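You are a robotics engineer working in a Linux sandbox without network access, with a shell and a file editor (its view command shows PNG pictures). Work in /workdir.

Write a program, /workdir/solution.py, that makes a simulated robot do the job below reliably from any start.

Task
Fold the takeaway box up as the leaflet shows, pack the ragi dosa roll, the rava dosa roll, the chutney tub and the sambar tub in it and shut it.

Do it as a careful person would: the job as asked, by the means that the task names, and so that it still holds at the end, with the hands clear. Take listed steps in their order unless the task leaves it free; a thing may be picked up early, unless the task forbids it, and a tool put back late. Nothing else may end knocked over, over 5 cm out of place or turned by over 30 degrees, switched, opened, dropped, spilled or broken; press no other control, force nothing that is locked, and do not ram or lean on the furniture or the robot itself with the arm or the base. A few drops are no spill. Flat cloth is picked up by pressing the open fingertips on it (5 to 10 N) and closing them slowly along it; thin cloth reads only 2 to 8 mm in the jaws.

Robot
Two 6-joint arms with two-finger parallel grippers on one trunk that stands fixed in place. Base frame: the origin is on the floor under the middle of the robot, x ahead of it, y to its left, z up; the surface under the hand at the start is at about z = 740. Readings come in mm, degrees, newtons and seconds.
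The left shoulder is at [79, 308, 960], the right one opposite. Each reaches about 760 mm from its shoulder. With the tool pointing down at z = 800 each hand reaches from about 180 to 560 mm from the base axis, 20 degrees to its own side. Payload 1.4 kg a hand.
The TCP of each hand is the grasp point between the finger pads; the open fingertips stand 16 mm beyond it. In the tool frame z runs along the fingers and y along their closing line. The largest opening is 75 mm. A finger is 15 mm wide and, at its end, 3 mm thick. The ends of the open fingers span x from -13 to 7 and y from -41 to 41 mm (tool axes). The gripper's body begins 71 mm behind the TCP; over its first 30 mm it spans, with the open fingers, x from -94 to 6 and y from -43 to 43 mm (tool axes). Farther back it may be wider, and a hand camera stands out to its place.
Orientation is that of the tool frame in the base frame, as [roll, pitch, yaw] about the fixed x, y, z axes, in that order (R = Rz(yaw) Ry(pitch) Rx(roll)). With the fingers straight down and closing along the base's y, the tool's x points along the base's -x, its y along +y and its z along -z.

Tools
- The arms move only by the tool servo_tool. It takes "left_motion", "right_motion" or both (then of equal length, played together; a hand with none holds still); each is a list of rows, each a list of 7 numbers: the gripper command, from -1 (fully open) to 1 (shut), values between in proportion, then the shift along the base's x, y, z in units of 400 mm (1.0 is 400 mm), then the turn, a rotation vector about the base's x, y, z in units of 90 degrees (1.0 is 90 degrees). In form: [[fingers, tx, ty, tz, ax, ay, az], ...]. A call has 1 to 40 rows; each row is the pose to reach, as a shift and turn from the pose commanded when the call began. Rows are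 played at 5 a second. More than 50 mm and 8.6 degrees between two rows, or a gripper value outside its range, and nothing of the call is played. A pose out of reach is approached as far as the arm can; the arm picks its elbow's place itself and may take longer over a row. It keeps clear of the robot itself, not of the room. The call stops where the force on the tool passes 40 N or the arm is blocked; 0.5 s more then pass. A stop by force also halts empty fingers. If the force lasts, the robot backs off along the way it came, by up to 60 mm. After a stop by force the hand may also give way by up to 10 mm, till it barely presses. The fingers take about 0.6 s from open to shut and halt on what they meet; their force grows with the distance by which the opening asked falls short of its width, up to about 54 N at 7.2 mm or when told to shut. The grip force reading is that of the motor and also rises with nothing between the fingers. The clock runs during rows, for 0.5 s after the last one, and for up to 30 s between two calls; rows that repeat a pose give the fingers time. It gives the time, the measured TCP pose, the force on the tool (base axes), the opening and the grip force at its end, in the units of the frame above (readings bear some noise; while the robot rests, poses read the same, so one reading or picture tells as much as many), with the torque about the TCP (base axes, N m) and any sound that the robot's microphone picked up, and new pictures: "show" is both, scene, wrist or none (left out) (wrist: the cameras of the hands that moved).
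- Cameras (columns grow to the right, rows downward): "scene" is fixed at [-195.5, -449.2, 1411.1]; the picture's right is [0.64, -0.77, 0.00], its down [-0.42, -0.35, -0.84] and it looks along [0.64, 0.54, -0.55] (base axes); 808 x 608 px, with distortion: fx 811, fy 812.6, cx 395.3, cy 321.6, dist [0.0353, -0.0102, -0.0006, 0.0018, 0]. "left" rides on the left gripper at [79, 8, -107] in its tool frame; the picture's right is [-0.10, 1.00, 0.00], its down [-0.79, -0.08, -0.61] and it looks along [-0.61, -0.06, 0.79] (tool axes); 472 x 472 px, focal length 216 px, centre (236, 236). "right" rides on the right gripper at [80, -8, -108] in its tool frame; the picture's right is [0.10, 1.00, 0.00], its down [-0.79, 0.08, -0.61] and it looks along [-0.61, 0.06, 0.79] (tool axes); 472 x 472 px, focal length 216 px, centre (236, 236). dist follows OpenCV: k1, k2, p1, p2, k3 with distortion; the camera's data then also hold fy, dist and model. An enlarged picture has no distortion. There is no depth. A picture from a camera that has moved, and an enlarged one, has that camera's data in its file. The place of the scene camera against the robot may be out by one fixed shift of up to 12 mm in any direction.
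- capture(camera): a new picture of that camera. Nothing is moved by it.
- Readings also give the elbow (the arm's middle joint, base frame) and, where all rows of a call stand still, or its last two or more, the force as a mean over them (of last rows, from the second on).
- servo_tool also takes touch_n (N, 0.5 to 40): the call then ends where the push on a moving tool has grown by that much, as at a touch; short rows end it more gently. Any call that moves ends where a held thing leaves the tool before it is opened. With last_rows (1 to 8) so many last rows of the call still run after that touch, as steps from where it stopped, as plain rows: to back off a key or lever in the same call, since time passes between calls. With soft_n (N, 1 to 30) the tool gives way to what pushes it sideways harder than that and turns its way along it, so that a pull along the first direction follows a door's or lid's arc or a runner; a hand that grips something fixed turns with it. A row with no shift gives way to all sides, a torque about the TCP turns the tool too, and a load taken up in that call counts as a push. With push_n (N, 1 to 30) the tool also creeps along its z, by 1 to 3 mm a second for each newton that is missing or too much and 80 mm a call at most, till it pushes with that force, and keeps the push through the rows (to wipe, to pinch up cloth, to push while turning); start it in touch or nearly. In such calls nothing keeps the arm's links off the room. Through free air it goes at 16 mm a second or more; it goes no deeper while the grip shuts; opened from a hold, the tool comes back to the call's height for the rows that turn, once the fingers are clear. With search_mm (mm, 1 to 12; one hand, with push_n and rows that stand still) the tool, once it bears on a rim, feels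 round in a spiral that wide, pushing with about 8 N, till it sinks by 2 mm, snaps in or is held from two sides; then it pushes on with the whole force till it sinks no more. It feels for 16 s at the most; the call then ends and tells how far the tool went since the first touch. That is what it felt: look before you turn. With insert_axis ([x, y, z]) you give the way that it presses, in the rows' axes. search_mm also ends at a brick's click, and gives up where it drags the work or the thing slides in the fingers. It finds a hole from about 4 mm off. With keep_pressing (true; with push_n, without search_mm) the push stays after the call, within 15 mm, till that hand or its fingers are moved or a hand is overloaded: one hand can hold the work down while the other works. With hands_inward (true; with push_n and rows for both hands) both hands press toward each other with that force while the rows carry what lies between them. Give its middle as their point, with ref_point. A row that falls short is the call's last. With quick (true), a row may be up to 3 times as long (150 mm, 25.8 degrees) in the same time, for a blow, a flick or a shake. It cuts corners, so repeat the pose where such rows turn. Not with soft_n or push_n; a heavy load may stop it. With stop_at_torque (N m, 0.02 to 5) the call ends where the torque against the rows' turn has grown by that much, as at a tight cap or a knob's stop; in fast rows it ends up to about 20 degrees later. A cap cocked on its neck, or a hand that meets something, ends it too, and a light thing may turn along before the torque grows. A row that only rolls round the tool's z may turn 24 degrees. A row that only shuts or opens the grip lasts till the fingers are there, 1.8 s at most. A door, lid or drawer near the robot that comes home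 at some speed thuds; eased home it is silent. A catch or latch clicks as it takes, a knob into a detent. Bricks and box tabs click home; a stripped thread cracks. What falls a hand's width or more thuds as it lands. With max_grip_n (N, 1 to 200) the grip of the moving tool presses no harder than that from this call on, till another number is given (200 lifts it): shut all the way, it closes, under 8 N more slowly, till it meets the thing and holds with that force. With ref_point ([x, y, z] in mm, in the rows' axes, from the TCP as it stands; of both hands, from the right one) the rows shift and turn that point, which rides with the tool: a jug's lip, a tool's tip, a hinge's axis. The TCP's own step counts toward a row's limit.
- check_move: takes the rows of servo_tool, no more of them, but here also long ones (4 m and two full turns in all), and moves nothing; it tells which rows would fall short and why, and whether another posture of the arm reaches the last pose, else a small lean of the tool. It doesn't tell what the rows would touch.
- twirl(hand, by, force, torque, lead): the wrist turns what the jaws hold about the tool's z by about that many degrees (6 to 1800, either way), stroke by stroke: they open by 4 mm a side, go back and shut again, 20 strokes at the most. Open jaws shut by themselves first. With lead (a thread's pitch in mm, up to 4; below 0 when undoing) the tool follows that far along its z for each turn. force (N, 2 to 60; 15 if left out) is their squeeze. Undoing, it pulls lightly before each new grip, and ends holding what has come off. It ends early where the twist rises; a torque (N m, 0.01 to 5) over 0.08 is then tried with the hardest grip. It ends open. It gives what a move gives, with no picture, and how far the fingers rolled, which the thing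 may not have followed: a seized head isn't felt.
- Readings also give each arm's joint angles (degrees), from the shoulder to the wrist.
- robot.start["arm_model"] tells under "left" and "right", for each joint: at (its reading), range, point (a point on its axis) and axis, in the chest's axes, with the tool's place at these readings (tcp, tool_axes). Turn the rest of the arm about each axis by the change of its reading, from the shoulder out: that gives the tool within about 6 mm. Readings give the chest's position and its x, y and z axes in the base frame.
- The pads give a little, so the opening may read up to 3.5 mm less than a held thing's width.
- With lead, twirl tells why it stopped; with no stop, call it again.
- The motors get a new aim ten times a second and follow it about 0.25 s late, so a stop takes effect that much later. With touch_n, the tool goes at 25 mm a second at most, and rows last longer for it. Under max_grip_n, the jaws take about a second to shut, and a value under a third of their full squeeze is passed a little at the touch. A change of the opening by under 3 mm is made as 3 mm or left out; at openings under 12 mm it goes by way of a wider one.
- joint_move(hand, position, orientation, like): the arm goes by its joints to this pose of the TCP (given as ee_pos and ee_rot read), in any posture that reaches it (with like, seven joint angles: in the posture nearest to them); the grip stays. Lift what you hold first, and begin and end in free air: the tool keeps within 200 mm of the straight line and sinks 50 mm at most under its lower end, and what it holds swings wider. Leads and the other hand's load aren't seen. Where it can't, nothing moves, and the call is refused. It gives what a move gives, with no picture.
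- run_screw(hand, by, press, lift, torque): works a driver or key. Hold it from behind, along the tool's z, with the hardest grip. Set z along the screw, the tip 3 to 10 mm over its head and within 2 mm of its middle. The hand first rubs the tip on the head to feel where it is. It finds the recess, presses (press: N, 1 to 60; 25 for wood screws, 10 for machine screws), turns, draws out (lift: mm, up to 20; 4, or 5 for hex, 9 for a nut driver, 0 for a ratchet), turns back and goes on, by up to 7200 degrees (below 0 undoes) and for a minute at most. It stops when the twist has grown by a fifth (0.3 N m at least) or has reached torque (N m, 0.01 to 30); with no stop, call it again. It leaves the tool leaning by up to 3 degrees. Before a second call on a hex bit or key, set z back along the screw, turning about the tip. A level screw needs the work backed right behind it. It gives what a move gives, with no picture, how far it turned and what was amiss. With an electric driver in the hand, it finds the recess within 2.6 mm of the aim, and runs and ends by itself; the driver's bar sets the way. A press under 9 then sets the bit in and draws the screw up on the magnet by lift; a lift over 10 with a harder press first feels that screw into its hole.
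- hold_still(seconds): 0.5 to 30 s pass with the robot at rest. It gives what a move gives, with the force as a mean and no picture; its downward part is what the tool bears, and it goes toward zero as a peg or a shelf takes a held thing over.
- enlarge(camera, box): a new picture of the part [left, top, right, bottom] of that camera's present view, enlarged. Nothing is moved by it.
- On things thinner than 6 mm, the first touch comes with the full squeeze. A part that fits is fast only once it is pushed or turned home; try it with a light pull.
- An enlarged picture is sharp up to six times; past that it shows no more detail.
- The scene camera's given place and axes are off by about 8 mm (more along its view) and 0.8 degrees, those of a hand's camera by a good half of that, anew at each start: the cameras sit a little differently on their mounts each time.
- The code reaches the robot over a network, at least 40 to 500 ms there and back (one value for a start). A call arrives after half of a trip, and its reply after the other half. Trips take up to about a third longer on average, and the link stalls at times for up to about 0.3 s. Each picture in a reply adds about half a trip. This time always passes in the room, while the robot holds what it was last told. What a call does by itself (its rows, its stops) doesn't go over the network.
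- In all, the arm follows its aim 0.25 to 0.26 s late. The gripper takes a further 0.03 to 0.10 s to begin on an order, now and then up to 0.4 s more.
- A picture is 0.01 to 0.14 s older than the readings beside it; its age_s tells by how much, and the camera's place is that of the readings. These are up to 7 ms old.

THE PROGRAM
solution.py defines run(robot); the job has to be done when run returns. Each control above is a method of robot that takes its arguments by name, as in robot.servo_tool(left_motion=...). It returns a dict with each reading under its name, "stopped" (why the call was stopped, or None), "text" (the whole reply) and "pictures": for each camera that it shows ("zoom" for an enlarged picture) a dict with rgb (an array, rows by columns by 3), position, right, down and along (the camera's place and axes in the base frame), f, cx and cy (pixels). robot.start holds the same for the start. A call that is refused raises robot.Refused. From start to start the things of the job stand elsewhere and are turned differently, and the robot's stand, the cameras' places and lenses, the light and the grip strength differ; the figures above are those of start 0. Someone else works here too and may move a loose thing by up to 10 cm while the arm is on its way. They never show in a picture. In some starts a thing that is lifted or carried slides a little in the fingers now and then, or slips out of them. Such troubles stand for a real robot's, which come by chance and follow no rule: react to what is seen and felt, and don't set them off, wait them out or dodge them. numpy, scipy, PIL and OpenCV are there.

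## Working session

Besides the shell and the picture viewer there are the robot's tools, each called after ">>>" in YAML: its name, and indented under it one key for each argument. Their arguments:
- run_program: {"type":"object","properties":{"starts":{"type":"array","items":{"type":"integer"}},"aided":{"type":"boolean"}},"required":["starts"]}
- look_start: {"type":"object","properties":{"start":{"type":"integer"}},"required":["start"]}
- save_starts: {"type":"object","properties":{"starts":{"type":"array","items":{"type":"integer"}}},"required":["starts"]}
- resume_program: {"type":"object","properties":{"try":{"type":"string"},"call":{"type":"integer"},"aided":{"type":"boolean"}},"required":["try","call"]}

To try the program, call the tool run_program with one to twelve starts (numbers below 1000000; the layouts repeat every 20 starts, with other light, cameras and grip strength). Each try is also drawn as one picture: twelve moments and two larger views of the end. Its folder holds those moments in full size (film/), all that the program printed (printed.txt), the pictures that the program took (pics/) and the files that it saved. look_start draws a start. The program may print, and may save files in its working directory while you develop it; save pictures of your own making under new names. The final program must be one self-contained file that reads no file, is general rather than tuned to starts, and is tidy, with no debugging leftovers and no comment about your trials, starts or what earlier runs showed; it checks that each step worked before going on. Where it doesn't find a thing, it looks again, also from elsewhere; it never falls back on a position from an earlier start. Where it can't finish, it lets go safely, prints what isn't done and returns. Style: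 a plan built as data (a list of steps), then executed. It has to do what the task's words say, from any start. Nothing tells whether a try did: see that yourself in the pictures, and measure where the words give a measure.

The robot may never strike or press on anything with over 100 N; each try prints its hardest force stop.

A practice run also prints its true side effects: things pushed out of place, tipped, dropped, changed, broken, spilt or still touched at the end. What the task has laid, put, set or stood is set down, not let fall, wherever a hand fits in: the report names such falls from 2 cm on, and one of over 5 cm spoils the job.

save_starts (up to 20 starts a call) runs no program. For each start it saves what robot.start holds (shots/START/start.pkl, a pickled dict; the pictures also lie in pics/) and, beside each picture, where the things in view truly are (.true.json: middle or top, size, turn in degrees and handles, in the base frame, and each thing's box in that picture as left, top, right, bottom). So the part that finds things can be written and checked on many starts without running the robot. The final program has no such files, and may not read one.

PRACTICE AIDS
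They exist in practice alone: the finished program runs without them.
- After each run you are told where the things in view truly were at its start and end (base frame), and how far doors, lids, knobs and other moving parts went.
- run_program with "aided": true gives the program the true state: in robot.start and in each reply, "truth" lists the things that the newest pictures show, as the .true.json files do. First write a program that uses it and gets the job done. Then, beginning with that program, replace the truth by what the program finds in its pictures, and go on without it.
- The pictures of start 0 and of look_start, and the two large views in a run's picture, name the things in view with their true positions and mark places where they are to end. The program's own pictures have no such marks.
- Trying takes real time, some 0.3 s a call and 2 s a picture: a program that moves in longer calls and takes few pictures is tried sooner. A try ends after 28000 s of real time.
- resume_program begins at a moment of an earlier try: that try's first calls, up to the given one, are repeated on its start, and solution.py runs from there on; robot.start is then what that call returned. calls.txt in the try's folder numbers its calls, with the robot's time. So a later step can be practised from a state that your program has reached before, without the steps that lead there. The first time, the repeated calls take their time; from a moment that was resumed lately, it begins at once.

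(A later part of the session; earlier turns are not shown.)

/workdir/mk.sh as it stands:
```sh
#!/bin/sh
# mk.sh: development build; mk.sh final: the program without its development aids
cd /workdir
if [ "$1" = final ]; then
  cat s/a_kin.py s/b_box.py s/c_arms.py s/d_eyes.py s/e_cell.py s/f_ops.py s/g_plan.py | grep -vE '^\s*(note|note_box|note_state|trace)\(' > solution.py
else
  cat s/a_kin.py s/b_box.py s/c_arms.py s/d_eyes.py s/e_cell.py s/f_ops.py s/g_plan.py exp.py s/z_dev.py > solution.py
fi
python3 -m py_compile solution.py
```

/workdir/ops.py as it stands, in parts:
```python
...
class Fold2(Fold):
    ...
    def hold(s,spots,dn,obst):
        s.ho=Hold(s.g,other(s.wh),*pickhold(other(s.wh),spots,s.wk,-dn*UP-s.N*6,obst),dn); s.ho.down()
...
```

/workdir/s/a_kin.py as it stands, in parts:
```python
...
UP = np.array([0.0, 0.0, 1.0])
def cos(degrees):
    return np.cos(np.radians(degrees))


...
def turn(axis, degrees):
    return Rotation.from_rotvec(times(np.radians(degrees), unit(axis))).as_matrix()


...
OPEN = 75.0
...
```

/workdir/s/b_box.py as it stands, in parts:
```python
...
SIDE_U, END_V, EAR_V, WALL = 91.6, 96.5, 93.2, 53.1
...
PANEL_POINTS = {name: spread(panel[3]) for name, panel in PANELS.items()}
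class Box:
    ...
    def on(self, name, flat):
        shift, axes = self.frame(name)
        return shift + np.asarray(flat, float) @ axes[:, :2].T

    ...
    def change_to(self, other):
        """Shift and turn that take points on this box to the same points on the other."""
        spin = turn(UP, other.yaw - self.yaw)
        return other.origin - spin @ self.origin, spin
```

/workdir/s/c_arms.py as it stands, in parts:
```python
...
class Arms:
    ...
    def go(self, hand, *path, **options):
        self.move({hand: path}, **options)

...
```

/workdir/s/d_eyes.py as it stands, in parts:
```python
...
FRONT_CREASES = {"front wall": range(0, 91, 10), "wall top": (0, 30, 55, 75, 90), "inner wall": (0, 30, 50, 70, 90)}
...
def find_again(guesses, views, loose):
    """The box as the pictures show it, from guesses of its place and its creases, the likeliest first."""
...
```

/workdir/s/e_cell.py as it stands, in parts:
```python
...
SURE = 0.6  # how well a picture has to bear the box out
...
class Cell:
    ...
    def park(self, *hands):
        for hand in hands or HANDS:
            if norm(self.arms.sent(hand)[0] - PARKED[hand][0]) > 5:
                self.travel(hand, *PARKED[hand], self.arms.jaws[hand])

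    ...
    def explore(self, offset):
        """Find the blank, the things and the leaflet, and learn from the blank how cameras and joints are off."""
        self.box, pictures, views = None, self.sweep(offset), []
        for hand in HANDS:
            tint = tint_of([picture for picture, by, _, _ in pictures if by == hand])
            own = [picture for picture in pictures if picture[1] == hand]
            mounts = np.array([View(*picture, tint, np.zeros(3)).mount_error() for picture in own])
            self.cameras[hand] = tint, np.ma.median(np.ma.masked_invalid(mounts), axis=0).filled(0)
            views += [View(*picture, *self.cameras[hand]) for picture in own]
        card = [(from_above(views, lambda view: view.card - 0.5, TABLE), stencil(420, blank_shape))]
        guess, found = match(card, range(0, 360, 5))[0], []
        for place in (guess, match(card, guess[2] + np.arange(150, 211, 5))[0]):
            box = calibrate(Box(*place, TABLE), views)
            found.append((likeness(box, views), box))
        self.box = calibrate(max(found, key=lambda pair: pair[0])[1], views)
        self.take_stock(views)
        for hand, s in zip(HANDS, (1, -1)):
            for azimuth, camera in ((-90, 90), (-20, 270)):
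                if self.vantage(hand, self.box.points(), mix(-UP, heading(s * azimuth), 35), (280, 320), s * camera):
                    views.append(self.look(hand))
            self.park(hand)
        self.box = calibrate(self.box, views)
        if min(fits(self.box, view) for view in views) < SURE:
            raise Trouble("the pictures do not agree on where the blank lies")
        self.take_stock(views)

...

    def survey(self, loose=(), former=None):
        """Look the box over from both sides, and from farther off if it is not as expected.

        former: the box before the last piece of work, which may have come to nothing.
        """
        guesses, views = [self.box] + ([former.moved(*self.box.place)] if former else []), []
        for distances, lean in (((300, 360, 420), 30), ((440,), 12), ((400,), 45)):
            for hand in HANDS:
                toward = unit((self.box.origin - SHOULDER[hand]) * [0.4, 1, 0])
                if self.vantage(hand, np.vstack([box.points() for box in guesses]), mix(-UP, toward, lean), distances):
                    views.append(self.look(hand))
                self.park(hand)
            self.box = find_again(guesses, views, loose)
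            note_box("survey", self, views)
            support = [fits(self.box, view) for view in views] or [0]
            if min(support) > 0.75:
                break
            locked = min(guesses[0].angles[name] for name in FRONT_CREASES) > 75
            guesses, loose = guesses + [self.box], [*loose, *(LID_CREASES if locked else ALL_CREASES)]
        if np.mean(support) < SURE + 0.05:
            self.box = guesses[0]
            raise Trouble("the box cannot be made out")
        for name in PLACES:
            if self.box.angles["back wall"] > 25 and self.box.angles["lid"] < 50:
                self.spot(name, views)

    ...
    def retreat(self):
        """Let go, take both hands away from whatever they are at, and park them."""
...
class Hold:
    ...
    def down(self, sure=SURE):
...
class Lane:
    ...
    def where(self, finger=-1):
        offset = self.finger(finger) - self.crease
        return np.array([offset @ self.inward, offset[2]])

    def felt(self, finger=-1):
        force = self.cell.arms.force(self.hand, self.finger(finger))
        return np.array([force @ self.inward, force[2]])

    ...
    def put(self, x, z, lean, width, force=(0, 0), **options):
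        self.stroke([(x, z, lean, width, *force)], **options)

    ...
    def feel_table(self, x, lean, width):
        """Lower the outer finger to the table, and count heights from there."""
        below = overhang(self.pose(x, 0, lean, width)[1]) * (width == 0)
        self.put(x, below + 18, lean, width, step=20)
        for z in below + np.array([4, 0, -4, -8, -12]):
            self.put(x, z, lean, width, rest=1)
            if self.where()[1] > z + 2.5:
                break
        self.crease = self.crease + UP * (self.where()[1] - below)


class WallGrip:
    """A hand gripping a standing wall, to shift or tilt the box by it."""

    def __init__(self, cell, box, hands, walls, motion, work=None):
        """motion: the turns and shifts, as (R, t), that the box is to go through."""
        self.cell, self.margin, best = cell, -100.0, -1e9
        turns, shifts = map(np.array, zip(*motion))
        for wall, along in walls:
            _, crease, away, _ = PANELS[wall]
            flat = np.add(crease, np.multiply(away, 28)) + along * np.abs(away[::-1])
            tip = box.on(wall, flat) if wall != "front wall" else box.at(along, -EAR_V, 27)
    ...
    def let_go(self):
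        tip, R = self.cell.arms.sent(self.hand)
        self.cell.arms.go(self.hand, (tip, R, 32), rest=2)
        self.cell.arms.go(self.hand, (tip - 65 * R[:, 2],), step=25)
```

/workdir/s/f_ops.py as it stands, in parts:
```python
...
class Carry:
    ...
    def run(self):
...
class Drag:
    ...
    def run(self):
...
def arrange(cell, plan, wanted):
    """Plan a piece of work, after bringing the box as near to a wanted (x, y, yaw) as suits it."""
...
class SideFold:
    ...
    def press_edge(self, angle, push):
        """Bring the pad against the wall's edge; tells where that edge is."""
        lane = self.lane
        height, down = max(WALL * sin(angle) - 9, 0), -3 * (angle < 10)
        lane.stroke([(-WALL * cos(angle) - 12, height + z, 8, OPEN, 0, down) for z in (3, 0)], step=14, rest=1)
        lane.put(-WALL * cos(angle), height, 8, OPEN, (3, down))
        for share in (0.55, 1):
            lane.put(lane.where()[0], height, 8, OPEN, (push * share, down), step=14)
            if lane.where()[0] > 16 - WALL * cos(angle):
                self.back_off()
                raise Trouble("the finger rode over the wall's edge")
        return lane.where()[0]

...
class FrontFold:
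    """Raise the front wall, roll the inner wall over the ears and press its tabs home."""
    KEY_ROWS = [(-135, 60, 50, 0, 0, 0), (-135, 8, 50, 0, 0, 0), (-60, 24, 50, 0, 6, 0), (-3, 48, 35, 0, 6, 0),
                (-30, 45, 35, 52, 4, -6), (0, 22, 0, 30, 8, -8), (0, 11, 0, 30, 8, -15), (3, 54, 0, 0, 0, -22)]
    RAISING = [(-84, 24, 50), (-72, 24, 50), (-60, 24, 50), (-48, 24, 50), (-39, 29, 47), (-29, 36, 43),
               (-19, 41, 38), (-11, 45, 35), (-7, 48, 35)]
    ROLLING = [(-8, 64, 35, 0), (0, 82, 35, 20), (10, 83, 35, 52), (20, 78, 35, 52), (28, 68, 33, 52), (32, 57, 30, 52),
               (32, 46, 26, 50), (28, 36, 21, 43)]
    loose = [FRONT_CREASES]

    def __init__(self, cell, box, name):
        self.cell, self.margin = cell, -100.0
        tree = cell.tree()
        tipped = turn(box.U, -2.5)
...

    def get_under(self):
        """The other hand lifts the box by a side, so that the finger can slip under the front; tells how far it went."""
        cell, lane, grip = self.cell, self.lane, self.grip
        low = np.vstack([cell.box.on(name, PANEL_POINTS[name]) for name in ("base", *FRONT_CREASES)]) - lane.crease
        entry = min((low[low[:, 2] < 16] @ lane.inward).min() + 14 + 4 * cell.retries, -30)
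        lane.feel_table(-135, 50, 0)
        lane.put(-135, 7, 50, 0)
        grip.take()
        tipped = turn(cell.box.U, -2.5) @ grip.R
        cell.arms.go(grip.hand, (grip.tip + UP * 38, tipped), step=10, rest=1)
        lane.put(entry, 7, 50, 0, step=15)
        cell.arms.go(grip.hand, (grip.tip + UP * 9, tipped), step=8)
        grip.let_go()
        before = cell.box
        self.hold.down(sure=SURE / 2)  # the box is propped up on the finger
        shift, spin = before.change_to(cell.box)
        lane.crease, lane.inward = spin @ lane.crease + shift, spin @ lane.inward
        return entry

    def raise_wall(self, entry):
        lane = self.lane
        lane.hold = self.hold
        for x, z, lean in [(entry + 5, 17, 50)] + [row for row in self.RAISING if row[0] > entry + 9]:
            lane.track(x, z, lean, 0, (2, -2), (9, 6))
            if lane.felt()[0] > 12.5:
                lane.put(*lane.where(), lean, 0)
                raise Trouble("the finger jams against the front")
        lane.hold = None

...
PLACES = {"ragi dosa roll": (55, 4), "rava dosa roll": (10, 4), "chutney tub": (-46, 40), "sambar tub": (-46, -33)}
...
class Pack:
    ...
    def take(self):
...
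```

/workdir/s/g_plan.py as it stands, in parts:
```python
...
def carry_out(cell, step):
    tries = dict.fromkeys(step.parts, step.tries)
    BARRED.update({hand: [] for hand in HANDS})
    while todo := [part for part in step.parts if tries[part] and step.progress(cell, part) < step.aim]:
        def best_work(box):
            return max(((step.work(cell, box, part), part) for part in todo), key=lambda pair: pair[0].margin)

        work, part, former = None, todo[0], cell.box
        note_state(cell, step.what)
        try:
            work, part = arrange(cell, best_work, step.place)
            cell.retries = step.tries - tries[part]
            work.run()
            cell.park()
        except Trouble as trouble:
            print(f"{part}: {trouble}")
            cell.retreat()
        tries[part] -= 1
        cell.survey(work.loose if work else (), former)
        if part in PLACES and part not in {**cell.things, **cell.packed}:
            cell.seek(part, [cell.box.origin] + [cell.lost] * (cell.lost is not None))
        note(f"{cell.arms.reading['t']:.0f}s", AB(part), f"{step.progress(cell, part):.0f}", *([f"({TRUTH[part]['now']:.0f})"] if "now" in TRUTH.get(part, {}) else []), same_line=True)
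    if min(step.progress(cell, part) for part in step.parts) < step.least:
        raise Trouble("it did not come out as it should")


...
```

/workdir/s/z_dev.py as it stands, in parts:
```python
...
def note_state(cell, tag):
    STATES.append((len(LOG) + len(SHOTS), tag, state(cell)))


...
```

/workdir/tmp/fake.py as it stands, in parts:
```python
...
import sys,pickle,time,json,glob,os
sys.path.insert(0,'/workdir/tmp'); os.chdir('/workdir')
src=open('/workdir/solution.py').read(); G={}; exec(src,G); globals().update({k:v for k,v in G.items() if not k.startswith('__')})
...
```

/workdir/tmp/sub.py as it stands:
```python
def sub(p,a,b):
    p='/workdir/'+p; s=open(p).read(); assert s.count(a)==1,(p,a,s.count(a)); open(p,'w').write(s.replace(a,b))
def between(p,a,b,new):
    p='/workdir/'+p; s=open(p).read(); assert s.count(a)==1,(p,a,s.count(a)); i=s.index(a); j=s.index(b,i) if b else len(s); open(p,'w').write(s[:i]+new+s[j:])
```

```bash
cd /workdir; sed -n '/pack rava/,$p' runs/082_start52/detail.txt | cut -c1-220 | head -50; cat runs/082_start52/printed.txt | cut -c1-1500
```

```text
[650 t=1488] pack rava dosa roll right 12 [ 0.5  0.3 -0.8]
[652 t=1493] spot rava [ 732.1 -270.2  132.5] 0.81
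[654 t=1496] spot rava [ 740. -320.  112.] 0.0
[661 t=1518] survey [359.  -3. 270.] [-14.4   1.4   0.4] [0.8, 0.87] fw=93 wt=94(91) iw=95(88) bw=33 l=43 lf=62 rs=95(91) rlw=73 rfe=86(90) rbe=86 ls=91 llw=77 lfe=86(90) lbe=82(86)
[661 t=1518] spot ragi [355.5 -53.2  89.5] 0.67
[661 t=1518] spot rava [ 709.6 -273.8  133. ] 0.44
[661 t=1518] spot chut [624.  564.8   0. ] 0.71
[661 t=1518] spot samb [347.5 554.7   0. ] 0.29
[663 t=1522] spot rava [384.  -48.4  38.5] 0.01
[666 t=1528] spot rava [384. -48. 109.] 0.0
[685 t=1558] spot rava [ 712.4 -277.9  133. ] 0.62
[685 t=1558] 1558s rdr -1000
[685 t=1558] arrange rava dosa roll [358.6  -2.6 270.4] 13 None
[685 t=1558] pack rava dosa roll right 9 [ 0.6  0.4 -0.7]
[687 t=1570] spot rava [ 740.1 -264.   131.5] 0.76
[696 t=1595] survey [358.  -3. 270.] [-14.6   1.1   0.4] [0.8, 0.87] fw=93 wt=94(91) iw=95(88) bw=32 l=43 lf=61 rs=95(91) rlw=73 rfe=86(90) rbe=86 ls=91 llw=76 lfe=87 lbe=82(86)
[696 t=1595] spot ragi [355.4 -53.8  89.5] 0.67
[696 t=1595] spot rava [ 709.7 -273.9  133. ] 0.35
[696 t=1595] spot chut [624.  564.6   0. ] 0.68
[696 t=1595] spot samb [346.7 554.9   0. ] 0.34
[696 t=1595] 1595s rdr -1000
[696 t=1595] arrange rava dosa roll [358.4  -2.9 270.4] 12 None
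[696 t=1595] pack rava dosa roll right 8 [ 0.6  0.4 -0.7]
[698 t=1608] spot rava [ 741.3 -266.8  131.5] 0.78
[700 t=1610] spot rava [  64. -756.   -6.] 0.0
[707 t=1634] survey [358.  -3. 270.] [-14.8   1.2   0.4] [0.82, 0.87] fw=93 wt=94(91) iw=95(88) bw=32 l=44 lf=61 rs=95(91) rlw=73 rfe=86(90) rbe=86(89) ls=91 llw=76 lfe=87 lbe=82(86)
[707 t=1634] spot ragi [355.4 -53.4  89.5] 0.68
[707 t=1634] spot rava [328.  -56.  110.5] 0.07
[707 t=1634] spot chut [624.  565.2   0. ] 0.72
[707 t=1634] spot samb [347.5 554.7   0. ] 0.34
[709 t=1638] spot rava [384.  -48.   44.5] 0.02
[712 t=1644] spot rava [384. -52.  32.] 0.0
[731 t=1674] spot rava [ 704.5 -270.   137.5] 0.62
[731 t=1674] 1674s rdr -1000
[731 t=1674] arrange rava dosa roll [358.2  -2.8 270.4] 16 None
[731 t=1674] pack rava dosa roll right 12 [ 0.5  0.3 -0.8]
[733 t=1678] spot rava [ 727.6 -260.4  136. ] 0.83
[743 t=1706] survey [358.  -3. 270.] [-14.9   1.3   0.4] [0.82, 0.87] fw=93 wt=94(91) iw=95(88) bw=31 l=44 lf=61 rs=96(91) rlw=73 rfe=86(90) rbe=86(89) ls=91 llw=76 lfe=87 lbe=82(86)
[743 t=1706] spot ragi [355.2 -53.5  89.5] 0.67
[743 t=1706] spot rava [ 709.7 -261.1  141. ] 0.32
[743 t=1706] spot chut [624. 564.   0.] 0.72
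[743 t=1706] spot samb [347.9 554.4   0. ] 0.33
[743 t=1706] 1706s rdr -1000
[743 t=1706] arrange rava dosa roll [358.1  -2.7 270.4] 14 None
[743 t=1706] pack rava dosa roll right 10 [ 0.6  0.4 -0.7]
[745 t=1718] spot rava [ 734.4 -262.9  137.5] 0.79
[747 t=1721] spot rava [  64. -756.   -6.] 0.0
[754 t=1744] survey [358.  -3. 270.] [-14.5   1.3   0.4] [0.82, 0.87] fw=93 wt=94(91) iw=95(88) bw=31 l=44 lf=61 rs=96(91) rlw=73 rfe=86(90) rbe=85(89) ls=92 llw=76 lfe=87 lbe=82(86)
[754 t=1744] spot ragi [355.5 -53.6  89.5] 0.67
[754 t=1744] spot rava [328.  -56.  107.5] 0.07
176s rs 92 (91) | 277s ls 89 (90) | 359s lfe 84 (87) | 423s lbe 80 (80) | 477s lbe 82 (82) | 532s rfe 13 (13) | 591s rfe 92 (92) | 665s rbe 33 (34) | 723s rbe 90 (89) | 778s lbe 84 (84) | 895s fw 87 (90) | 980s bw 46 (48) | right lid wing: stopped in row 1 (left hand): the force on the tool passed its limit at 40 N (the readings are from after the stop); the commanded pose is now the measured one
1069s rlw 73 (72) | 1152s llw 55 (55) | 1217s llw 78 (76) | 1316s lf 56 (54) | 1381s lf 62 (60) | 1445s rdr -12 | 1488s rdr -5 | rava dosa roll: the rava dosa roll is not where it was
1558s rdr -1000 | rava dosa roll: the rava dosa roll is not where it was
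1595s rdr -1000 | rava dosa roll: the rava dosa roll is not where it was
1674s rdr -1000 | rava dosa roll: stopped in row 5 (right hand): the force on the tool passed its limit at 40 N (the readings are from after the stop); the commanded pose is now the measured one
1706s rdr -1000 | rava dosa roll: the rava dosa roll is not where it was
1785s rdr -1000 | Stopped, as it did not come out as it should. Not done: pack the rava dosa roll; pack the chutney tub; pack the sambar tub; lower the lid, wings inside; shut the lid, flap inside
```

```bash
cd /workdir; cat tmp/fronts.py; python3 tmp/fronts.py runs/082_* | cut -c1-330
```

```text
import sys,re,glob
for f in sys.argv[1:]:
    L=open(f+'/detail.txt').read().split('\n'); cur=None
    for l in L:
        m=re.search(r'arrange front wall (\[.*?\]) (\S+) (.*)',l)
        if m: cur=[f[-2:]]; n=0; continue
        if cur is None: continue
        m=re.search(r'lane (-?\d+),(-?\d+) F(-?\d+),(-?\d+)',l)
        if m:
            n+=1
            if n>1 and len(cur)<17 and (int(m.group(1))<-15 or int(m.group(2))<60): cur.append('%s,%s/%s,%s'%m.groups())
        if 'confirm' in l: cur.append('<%s>'%' '.join('%.0f'%float(x) for x in re.findall(r'\[([^]]*)\]',l)[2].split()[:2]))
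        m=re.search(r'\d+s fw (-?\d+)',l)
        if m: print('OK ' if int(m.group(1))>80 else 'BAD',*cur); cur=None
OK  40 <3 -3> <2 -1> -134,8/0,-1 -134,4/0,-1 -133,3/1,-3 -134,8/-0,-0 <-4 -4> -96,7/-1,1 <2 -4> -92,17/2,1 -86,25/4,-1 -76,23/7,-2 -54,25/3,-0 -50,23/4,-0 -39,28/4,1 -28,37/4,0
BAD 41 <-10 -8> -139,8/7,-5 -139,5/7,-6 -138,5/10,-9 -137,9/5,-4 <-8 -1> -101,9/7,-5 <1 1> -94,18/10,-5 -85,28/14,-7 -90,28/7,-4
OK  41 <-10 -8> -136,6/2,-1 -136,4/3,-2 -136,4/5,-6 -135,7/0,-1 <-6 -0> -95,6/2,-0 <-2 3> -92,16/6,-2 -71,24/6,-1 -59,23/4,-0 -54,22/10,-3 -36,31/7,-2 -27,37/6,-1 -19,40/5,0 -12,44/5,1
OK  44 <5 -6> <3 -4> -135,9/2,-2 -136,7/1,-1 <-4 0> -99,6/1,-0 <-0 2> -99,13/5,-1 -85,23/6,-1 -73,28/9,-4 -54,27/5,-1 -46,26/4,-1 -39,29/4,-2 -29,36/4,-1 -20,40/4,-1 -9,47/4,-2
OK  46 <-1 -5> <0 -8> -137,6/2,-1 -137,3/2,-1 -136,3/4,-4 -135,7/0,-0 <2 -1> -99,5/1,0 <3 -1> -97,12/4,1 -86,24/6,-0 -69,24/2,1 -63,22/4,1 -51,23/7,-1 -39,28/5,0 -26,36/2,4
OK  48 <1 7> <3 6> -136,6/1,-1 -135,3/1,-1 -135,4/5,-6 -134,7/-2,1 <1 6> -98,6/1,-0 <1 4> -94,14/3,1 -86,21/3,3 -71,25/2,2 -60,24/3,2 -50,22/4,2 -37,30/1,3 -28,38/3,1
BAD 49 <-4 4> -136,6/1,-0 -135,4/1,-1 -134,4/3,-4 -135,6/-0,0 <-6 6> -98,6/0,0 <-6 5> -99,13/5,-0 -84,22/5,1 -71,26/4,0 -59,24/4,0 -54,23/8,-3 -51,24/15,-5 -56,21/3,-0
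BAD 49 <-4 4> -136,7/1,-1 -136,4/2,-2 -135,4/3,-4 -135,6/-1,1 <-5 7> -52,4/2,0 <-4 25> -43,18/2,0 -38,30/2,0 -32,34/3,0 -21,39/4,1 -11,45/3,2 -6,48/2,3 39,51/2,-8 40,43/-2,-11
OK  49 <-4 2> -136,6/0,-0 -136,2/0,0 -135,2/2,-3 -135,5/-1,1 <-4 7> -32,5/0,0 <-4 5> -22,19/-0,1 -19,40/1,2 -10,44/1,3 -6,50/2,2 33,53/-0,-3 32,48/1,-5 30,37/-1,-5 -2,19/4,1
OK  50 <0 -1> -138,7/3,-2 -138,3/3,-2 -137,3/4,-4 -136,6/0,0 <3 2> -98,5/0,1 <5 2> -96,16/5,0 -86,24/6,-0 -70,27/6,-1 -60,24/6,-1 -55,21/10,-3 -39,28/9,-1 -23,36/3,3 -19,38/2,5
OK  52 <-8 1> -136,8/2,-1 -135,5/2,-2 -135,6/0,1 <-16 2> -98,5/-0,1 <-4 -2> -96,16/5,-1 -90,23/10,-4 -66,26/5,-0 -62,25/7,-2 -47,24/6,-1 -37,28/4,0 -28,36/3,1 -18,40/3,2 -12,44/3,2
OK  53 <7 -3> <6 -3> -136,7/1,-1 -136,4/2,-2 -135,4/2,-4 -135,6/-0,0 <6 -2> -98,7/1,-1 <7 -3> -98,13/5,-0 -86,23/6,-0 -70,27/5,-1 -62,23/6,-2 -49,22/6,-1 -37,29/4,0 -30,35/4,1
OK  55 <-4 -1> -135,8/2,-2 -135,9/4,-5 -135,6/-0,0 <-2 5> -99,4/-0,1 <4 9> -94,17/4,0 -84,24/4,1 -72,25/5,-1 -58,24/3,1 -49,24/4,0 -39,28/3,1 -30,35/3,1 -19,40/3,2 -12,44/3,2
OK  57 <-14 6> -133,7/-1,0 -133,5/-0,-1 -131,5/1,-3 -133,6/-2,2 <-14 5> -97,5/-1,1 <-13 3> -92,17/2,2 -85,25/4,1 -71,24/4,1 -59,24/2,2 -52,23/6,-0 -37,28/2,3 -27,36/0,4 -17,42/1,5
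```

```bash
cd /workdir; cat tmp/sides.py; python3 tmp/sides.py runs/082_* | cut -c1-260
```

```text
import sys,re,glob
for f in sys.argv[1:]:
    L=open(f+'/detail.txt').read().split('\n'); cur=None
    for l in L:
        m=re.search(r'arrange (left|right) side (\[.*?\]) (\S+)',l)
        if m: cur=[f[-2:],m.group(1)[0]]; key=m.group(1)[0]+'s'; n=0; continue
        if cur is None: continue
        m=re.search(r'lane (-?\d+),(-?\d+) F(-?\d+),(-?\d+)',l)
        if m:
            n+=1; a=re.search(r'\b'+key+r'=(-?\d+)',l)
            if 2<n<14: cur.append('%s,%s/%s,%s'%m.groups())
        if 'confirm' in l: cur[2:]=[re.findall(r'\[[^]]*\]',l)[2].replace('  ',' ')]
        m=re.search(r'\d+s [rl]s (-?\d+)',l)
        if m: print('OK ' if int(m.group(1))>80 else 'BAD',*cur); cur=None
OK  40 r [ 3.2 -3.5 -0.9] -61,1/1,-5 -62,0/2,-21 -63,0/0,-5 -61,0/5,-7 -56,0/7,-4 -58,1/14,-10 -65,21/-0,4 -64,0/1,-6 -54,1/4,-10 -56,0/8,-8 -56,2/13,-13
OK  40 l [ 1. -2.5 -0.9] -63,2/0,-2 -64,2/-0,-5 -63,0/-0,-4 -63,0/5,-2 -59,0/7,-3 -52,-1/12,-3 -65,22/-0,0 -62,0/-0,-4 -61,-1/5,-1 -58,-0/6,-3 -52,-1/11,-3
BAD 41 l [-8.2 -5.3 -0. ] -62,-2/-0,-2 -51,-5/3,1 -52,-4/8,1 -53,-5/14,2 -68,23/0,-0 -63,-3/-0,-1 -51,-4/3,1 -51,-5/8,1 -52,-5/13,1 -50,9/14,5 13,25/1,2
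OK  41 r [-10.5 -7.3 -0.1] -67,2/1,-4 -67,2/1,-9 -67,0/1,-4 -60,0/5,-4 -55,0/6,-2 -53,1/13,-4 -68,21/0,2 -67,0/1,-4 -54,0/3,-4 -53,0/6,-3 -53,1/12,-4
OK  41 l [-7. -4.7 -0.6] -65,3/-0,-2 -65,1/-0,-4 -59,1/4,-3 -52,1/6,-5 -54,1/13,-4 -66,24/-0,-1 -63,0/-1,-4 -57,0/4,-3 -51,0/5,-4 -53,0/12,-3 -49,12/12,3
OK  44 l [ 1.1 -1.4 -0.5] -64,1/-0,-1 -64,1/-1,-5 -64,0/-0,-3 -60,0/5,-2 -54,-0/6,-4 -54,-1/14,-2 -67,23/-0,-1 -63,1/-1,-4 -58,-0/4,-2 -55,-0/6,-4 -53,-1/12,-3
BAD 44 r [ 4.1 -2.9 -1.3] -63,3/1,-14 -66,0/0,-7 -53,1/3,-8 -54,1/8,-8 -55,3/14,-15 -64,22/-0,-2 -66,0/0,-7 -66,0/5,-9 -53,1/5,-4 -55,1/13,-9 6,27/3,-5
OK  44 r [ 3.7 -2.5 -1.3] -65,4/1,-19 -67,0/0,-8 -53,-0/3,-6 -54,-0/7,-5 -55,-1/13,-4 -66,22/-0,-2 -67,0/0,-7 -51,0/3,-8 -52,0/7,-7 -53,2/13,-14 -48,17/13,-11
OK  45 r [-6.7 -5.2 -1. ] -64,1/0,-4 -64,1/1,-16 -65,0/-0,-4 -59,-0/4,-5 -56,0/7,-4 -58,-0/13,-5 -66,20/-0,4 -65,-0/0,-4 -61,-0/5,-6 -55,-0/5,-1 -56,-1/12,-4
BAD 45 l [-9.7 -2.6 -1.1] -64,-2/-0,-2 -55,-4/4,1 -55,-4/8,1 -56,-4/14,1 -67,24/-0,-1 -63,-2/-0,-2 -55,-4/4,1 -56,-3/7,-0 -57,-3/13,0 -55,9/13,5 -4,23/4,0
BAD 45 l [-7.6 -3.7 -0.4]
BAD 45 l [-6.4 -3.7 -0.1]
BAD 45 l [-7.1 -2.9 -0.1]
BAD 45 l [-6.5 -2.9 0.1]
BAD 45 l [-7.2 -3.3 -0.2]
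BAD 46 l [ 0.7 -0.7 0.1] -64,-1/-0,-2 -36,-3/-0,-1 6,-0/0,-6 -67,24/-0,-4
BAD 46 l [ 1. -1.8 0.1] -61,-2/-0,-2 -46,-3/2,-1 -32,-3/5,-2 -66,21/-0,-1
OK  46 l [ 1.1 -1.8 0.1] -64,2/-0,-3 -64,1/-1,-6 -63,-0/-0,-4 -64,-0/5,-1 -64,-0/7,-4 -56,-1/12,-4 -64,22/-0,-1 -63,-0/-0,-4 -63,-0/5,-1 -62,0/7,-4 -55,-1/11,-4
OK  46 r [ 3.2 -2.3 -1.1] -66,2/1,-12 -70,-0/2,-25 -66,2/1,-15 -67,2/6,-17 -68,2/8,-16 -55,2/12,-11 -68,21/-1,7 -67,2/1,-13 -67,2/6,-18 -51,2/5,-12 -54,2/13,-15
OK  48 l [3.4 3.2 0.8] -63,-0/0,0 -64,-0/1,-12 -65,-0/0,-4 -53,0/3,-6 -54,0/8,-6 -55,0/14,-6 -65,22/0,-1 -66,-0/0,-6 -64,0/5,-9 -51,1/5,-5 -54,1/13,-11
OK  48 r [0.3 2.5 0.7] -64,2/-0,-2 -64,-1/-0,-3 -64,0/-0,-4 -62,1/5,-3 -55,1/6,-5 -53,-1/13,-3 -66,23/-0,-1 -62,0/-0,-4 -59,1/4,-3 -54,-0/6,-4 -53,-0/12,-3
OK  49 l [-7.8 0.4 0.4] -64,1/-0,-1 -65,1/-1,-4 -65,0/-0,-3 -61,-0/5,-2 -57,0/6,-4 -55,-1/13,-3 -65,22/-0,-0 -63,0/-1,-4 -58,-0/4,-2 -54,0/6,-4 -54,-0/12,-3
BAD 49 r [-2.4 3.7 0.4] -65,3/1,-12 -66,0/0,-4 -55,0/3,-5 -55,1/8,-7 -56,1/14,-8 -66,23/0,-2 -66,1/0,-6 -55,0/4,-6 -55,1/7,-8 -56,2/13,-10 -54,15/13,-4
OK  49 r [-3.7 1.9 0.5] -65,3/1,-12 -67,0/1,-5 -67,0/6,-6 -54,1/5,-1 -56,1/14,-8 -68,20/-0,5 -67,0/1,-4 -52,1/3,-5 -53,1/7,-6 -53,1/13,-7 -49,16/13,-4
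OK  50 r [ 3.7 -0.4 0.1] -60,1/0,-2 -61,-0/1,-10 -64,0/0,-4 -56,0/4,-6 -54,0/8,-5 -56,0/14,-6 -62,20/-0,3 -62,0/0,-5 -51,0/4,-5 -53,0/7,-5 -53,1/13,-7
BAD 50 l [-0.9 0.2 -0. ] -63,-2/-0,-2 -38,-3/0,-2 -7,-4/2,-3 -67,22/0,-2
OK  50 l [-0.8 1.1 -0.1] -69,1/0,-0 -69,1/-0,-4 -70,0/-0,-3 -64,1/5,-1 -61,0/6,-3 -57,-1/12,-2 -69,22/0,1 -66,0/-0,-3 -63,-0/5,-1 -61,0/6,-3 -57,-0/11,-3
OK  52 r [-12.6  5.4  0. ] -64,0/-0,-3 -51,-0/3,-3 -51,0/7,-3 -52,1/13,-4 -65,21/-0,1 -64,0/-0,-3 -50,-0/2,-2 -50,0/7,-4 -50,1/12,-4 -46,15/12,-1 -35,31/12,-3
OK  52 l [-10.7  2.2 -0.1] -62,-2/-0,-2 -55,-4/4,1 -56,-5/8,1 -57,-4/14,1 -65,24/-0,-2 -62,-2/-1,-2 -54,-3/4,-0 -55,-3/7,-0 -56,-4/13,0 -51,11/12,3 -41,26/11,0
OK  53 r [ 8.7 -3.9 -0.1] -64,1/-0,-1 -64,1/1,-10 -66,-0/-0,-3 -55,-0/3,-3 -56,0/7,-4 -57,1/13,-4 -68,22/-0,1 -66,-0/0,-4 -56,-0/3,-3 -56,0/7,-4 -57,1/12,-5
OK  53 l [ 7. -1.8 -0.4] -65,2/-0,-2 -65,1/-1,-5 -64,0/-1,-4 -62,0/5,-2 -58,0/6,-4 -53,-1/12,-3 -66,23/-0,-1 -63,0/-1,-4 -60,0/5,-2 -56,0/6,-4 -53,-1/11,-3
OK  55 r [0.3 7.1 0.7] -64,2/0,-3 -64,2/1,-10 -64,-0/-0,-2 -58,0/4,-4 -54,1/6,-3 -55,0/13,-3 -65,22/-1,1 -64,0/-0,-3 -55,-0/4,-3 -52,-0/6,-2 -53,0/12,-4
OK  55 l [-1.7 -1.8 0.6] -64,1/0,-1 -64,1/-0,-4 -65,-0/-0,-3 -62,-0/5,-1 -60,-0/7,-3 -55,-1/12,-3 -68,22/-0,0 -63,-0/-0,-3 -62,-0/5,-1 -61,-0/7,-3 -56,-0/11,-3
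BAD 57 l [-12.1  9.3  0.8] -63,3/1,-10 -66,0/0,-4 -53,1/3,-6 -54,2/8,-9 -56,3/14,-14 -66,24/0,-4 -66,0/0,-2 -54,0/3,-4 -54,0/7,-5 -55,1/13,-9 13,30/2,-4
BAD 57 l [-11.4  9.1  0.9] -67,1/1,-9 -40,3/1,-9 -3,7/2,-8 -67,21/0,-2
BAD 57 l [-12.4  8.9  0.7] -66,2/1,-8 -67,0/2,-17 -66,2/1,-10 -67,2/6,-12 -67,2/8,-10
OK  57 l [-11.7  9.  0.7] -63,3/1,-11 -65,0/0,-7 -57,0/4,-7 -54,0/7,-5 -56,0/14,-9 -65,21/-0,0 -64,0/0,-7 -65,-0/5,-9 -51,-0/4,-1 -54,1/13,-11 -48,15/13,-6
OK  57 r [-13.8  5.  0.6] -63,1/-0,-1 -64,1/-1,-4 -63,-0/-0,-3 -58,-1/4,-1 -55,-0/7,-3 -54,-1/14,-1 -64,23/-0,-1 -59,-0/-0,-4 -58,0/5,-2 -54,0/6,-4 -55,-1/13,-1
```

```bash
cd /workdir
cat > tmp/p1.py <<'E'
import sys; sys.path.insert(0,'/workdir/tmp')
from sub import *
# 1 survey
sub('s/e_cell.py','''    def survey(self, loose=(), former=None):
        """Look the box over from both sides, and from farther off if it is not as expected.
''','''    def survey(self, loose=(), former=None, thorough=False):
        """Look the box over from both sides, and from farther off if it is not as expected or things went wrong.
''')
sub('s/e_cell.py','''                self.park(hand)
            self.box = find_again(guesses, views, loose)
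''','''                self.park(hand)
            if thorough and lean == 30:
                continue
            self.box = find_again(guesses, views, loose)
''')
between('s/g_plan.py','''        work, part, former = None''','''        if part in PLACES''','''        work, part, former, troubled = None, todo[0], cell.box, False
        note_state(cell, step.what)
        try:
            work, part = arrange(cell, best_work, step.place)
            cell.retries = step.tries - tries[part]
            work.run()
            cell.park()
        except Trouble as trouble:
            print(f"{part}: {trouble}")
            troubled = True
            cell.retreat()
        tries[part] -= 1
        try:
            cell.survey(work.loose if work else (), former, troubled or tries[part] < step.tries - 2)
        except Trouble as trouble:
            print(f"looking at the box: {trouble}")
            cell.retreat()
            cell.survey(work.loose if work else (), former, True)
''')
# 4 feel_table
between('s/e_cell.py','''        self.put(x, below + 18, lean, width, step=20)''','''

class WallGrip''','''        self.put(x, below + 18, lean, width, step=20)
        self.put(x, below + 7, lean, width, rest=1)
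        for z in below + np.arange(4.5, -16, -2.5):
            before = self.where()[1]
            self.put(x, z, lean, width, rest=1)
            push = -self.felt()[1]
            if push > 11 or (push > 3.2 and before - self.where()[1] < 1.2):
                break
        self.crease = self.crease + UP * (self.where()[1] + push / 6.5 - 0.5 - below)
''')
sub('s/f_ops.py','''        lane.put(-WALL * cos(angle), height, 8, OPEN, (3, down))
        for share in (0.55, 1):
            lane.put(lane.where()[0], height, 8, OPEN, (push * share, down), step=14)
''','''        lane.put(-WALL * cos(angle), height, 8, OPEN, (3, down))
        for share in (0.55, 1):
            x, z = lane.where()
            lane.put(x, np.clip(z, height, height + 2), 8, OPEN, (push * share, down), step=14)
''')
# 5 front
sub('s/f_ops.py','''    RAISING = [(-84, 24, 50), (-72, 24, 50), (-60, 24, 50), (-48, 24, 50), (-39, 29, 47), (-29, 36, 43),
               (-19, 41, 38), (-11, 45, 35), (-7, 48, 35)]''','''    RAISING = [(-84, 23, 50), (-72, 21, 50), (-60, 16, 50), (-50, 15, 50), (-42, 17, 50), (-36, 28, 47), (-28, 36, 43),
               (-19, 41, 38), (-11, 45, 35), (-7, 48, 35)]''')
between('s/f_ops.py','''    def get_under(self):''','''    def raise_wall''','''    def get_under(self):
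        """Slip the finger under the front, and tell how far; if that lies flat, the other hand lifts the box for it."""
        cell, lane, grip = self.cell, self.lane, self.grip
        front = np.vstack([cell.box.on(name, PANEL_POINTS[name]) for name in FRONT_CREASES]) - lane.crease
        end = front[np.argmin(front @ lane.inward)]
        entry, flat = min(end @ lane.inward, -104) + 14 + 4 * cell.retries, end[2] < 18
        lane.feel_table(-135, 50, 0)
        lane.put(-135, 7, 50, 0)
        if flat:
            grip.take()
            tipped = turn(cell.box.U, -2.5) @ grip.R
            cell.arms.go(grip.hand, (grip.tip + UP * 38, tipped), step=10, rest=1)
            lane.put(entry, 7, 50, 0, step=15)
            cell.arms.go(grip.hand, (grip.tip + UP * 9, tipped), step=8)
            grip.let_go()
        before = cell.box
        self.hold.down(sure=SURE / 2 if flat else SURE)  # the box may be propped up on the finger
        shift, spin = before.change_to(cell.box)
        lane.crease, lane.inward = spin @ lane.crease + shift, spin @ lane.inward
        if not flat:
            lane.put(entry, 7, 50, 0, step=15)
        return entry

''')
E
python3 tmp/p1.py; ./mk.sh; cat tmp/fake.py | head -80
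```

```text
"""offline dry run: ideal arms, box follows the program's expectations"""
import sys,pickle,time,json,glob,os
sys.path.insert(0,'/workdir/tmp'); os.chdir('/workdir')
src=open('/workdir/solution.py').read(); G={}; exec(src,G); globals().update({k:v for k,v in G.items() if not k.startswith('__')})
from lay2 import truth
def known(i):
    """what the robot saw of this layout in its latest run"""
    for f in sorted(glob.glob('runs/*/states.pkl'))[::-1]:
        if int(f.split('start')[1].split('/')[0])%20==i:
            S=pickle.load(open(f,'rb'))
            if S and S[0][1].startswith('stand the') : return S[0][2]
class Fake:
    class Refused(Exception): pass
    def __init__(s,i):
        s.start=pickle.load(open(f'shots/{i}/start.pkl','rb')); s.r=dict(s.start); s.T=truth(i); s.calls=0; s.i=i
    def servo_tool(s,**k):
        r=dict(s.r); s.calls+=1
        for h in HANDS:
            m=k.get(h+'_motion')
            if not m: continue
            m=np.array(m); assert len(m)<=40
            P=np.vstack([[0,0,0],m[:,1:4]*400]); Rr=Rotation.from_rotvec(np.vstack([[0,0,0],m[:,4:]*np.pi/2]))
            assert norm(np.diff(P,axis=0)).max()<=50 and np.degrees((Rr[1:]*Rr[:-1].inv()).magnitude()).max()<=8.6
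            R0=Rotation.from_euler('xyz',r[h+'_ee_rot'],degrees=True); Rs=(Rr*R0).as_matrix(); tips=r[h+'_ee_pos']+P+Rs@TIP
            mg=body(h,tips,Rs,0)[1][1:].min()
            if mg<-3: print(' LOW MARGIN',h,round(mg),tips[-1],end='')
            r[h+'_ee_pos']=r[h+'_ee_pos']+P[-1]; r[h+'_ee_rot']=(Rr[-1]*R0).as_euler('xyz',degrees=True)
            if 'max_grip_n' in k: s.least={4.5:32,9:56}.get(k['max_grip_n'],2); s.h=h
            r[h+'_width']=max(s.least if getattr(s,'h',0)==h else 2,(1-m[-1,0])*37.5)
        r['t']+=len(m if m is not None else k['left_motion'])/5+.8; r['text']=''; r['stopped']=None; r.pop('truth',None); s.r=r; return r
def explore(cell,offset):
    T=cell.robot.T; b=T['takeaway box']; k=known(cell.robot.i)
    if k:
        restore(cell,k)
        for z in ZEROS.values(): z[:]=0
    else:
        cell.box=Box(*b['centre'][:2],b['yaw'],740); cell.fixtures=np.array([[2000.,0,0]]); cell.table_edge=150; print('(no leaflet)',end='')
        for n in PLACES: cell.things[n]=Thing(n,*T[n]['centre'][:2],T[n]['yaw'],740+4*('roll' in n))
        a,c=cell.things['ragi dosa roll'],cell.things['rava dosa roll']; cell.things['platter']=Thing('platter',*((a.foot+c.foot)/2)[:2],a.yaw,740)
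    cell.park()
def spot_(cell,name,views,least=0):
    w=cell.work; cell.things[name]=w.thing; return True
_take=Pack.take
def take(w): w.cell.work=w; _take(w)
_prun=Pack.run
def prun(w): _prun(w); w.cell.packed[w.name]=(*PLACES[w.name],0)
Pack.take,Pack.run=take,prun
Cell.explore=explore; Cell.spot=spot_; Cell.look=lambda *a:None; Cell.survey=Cell.confirm=lambda *a,**k:None
G['trace']=lambda *a:0; SideFold.lift=SideFold.pry=lambda *a:True
Lane.feel_table=lambda s,x,l,w:s.put(x,0,l,w)
def note_(*w,quiet=False,same_line=False):
    if w[0]=='arrange': print(AB(w[1] or 'N O N E'),'%.0f'%w[3],*(['->%.0f,%.0f,%.0f'%tuple(w[4])] if w[4] is not None else []),end=' | ',flush=True)
G['note']=note_
if __name__=='__main__':
  for i in map(int,sys.argv[1:]):
    t=time.time(); f=Fake(i); print(f'== {i}',end=' ')
    G['_run'](f)
    print('   calls',f.calls,'cpu',round(time.time()-t))
  import resource; print('peak MB',resource.getrusage(resource.RUSAGE_SELF).ru_maxrss//1024)
```

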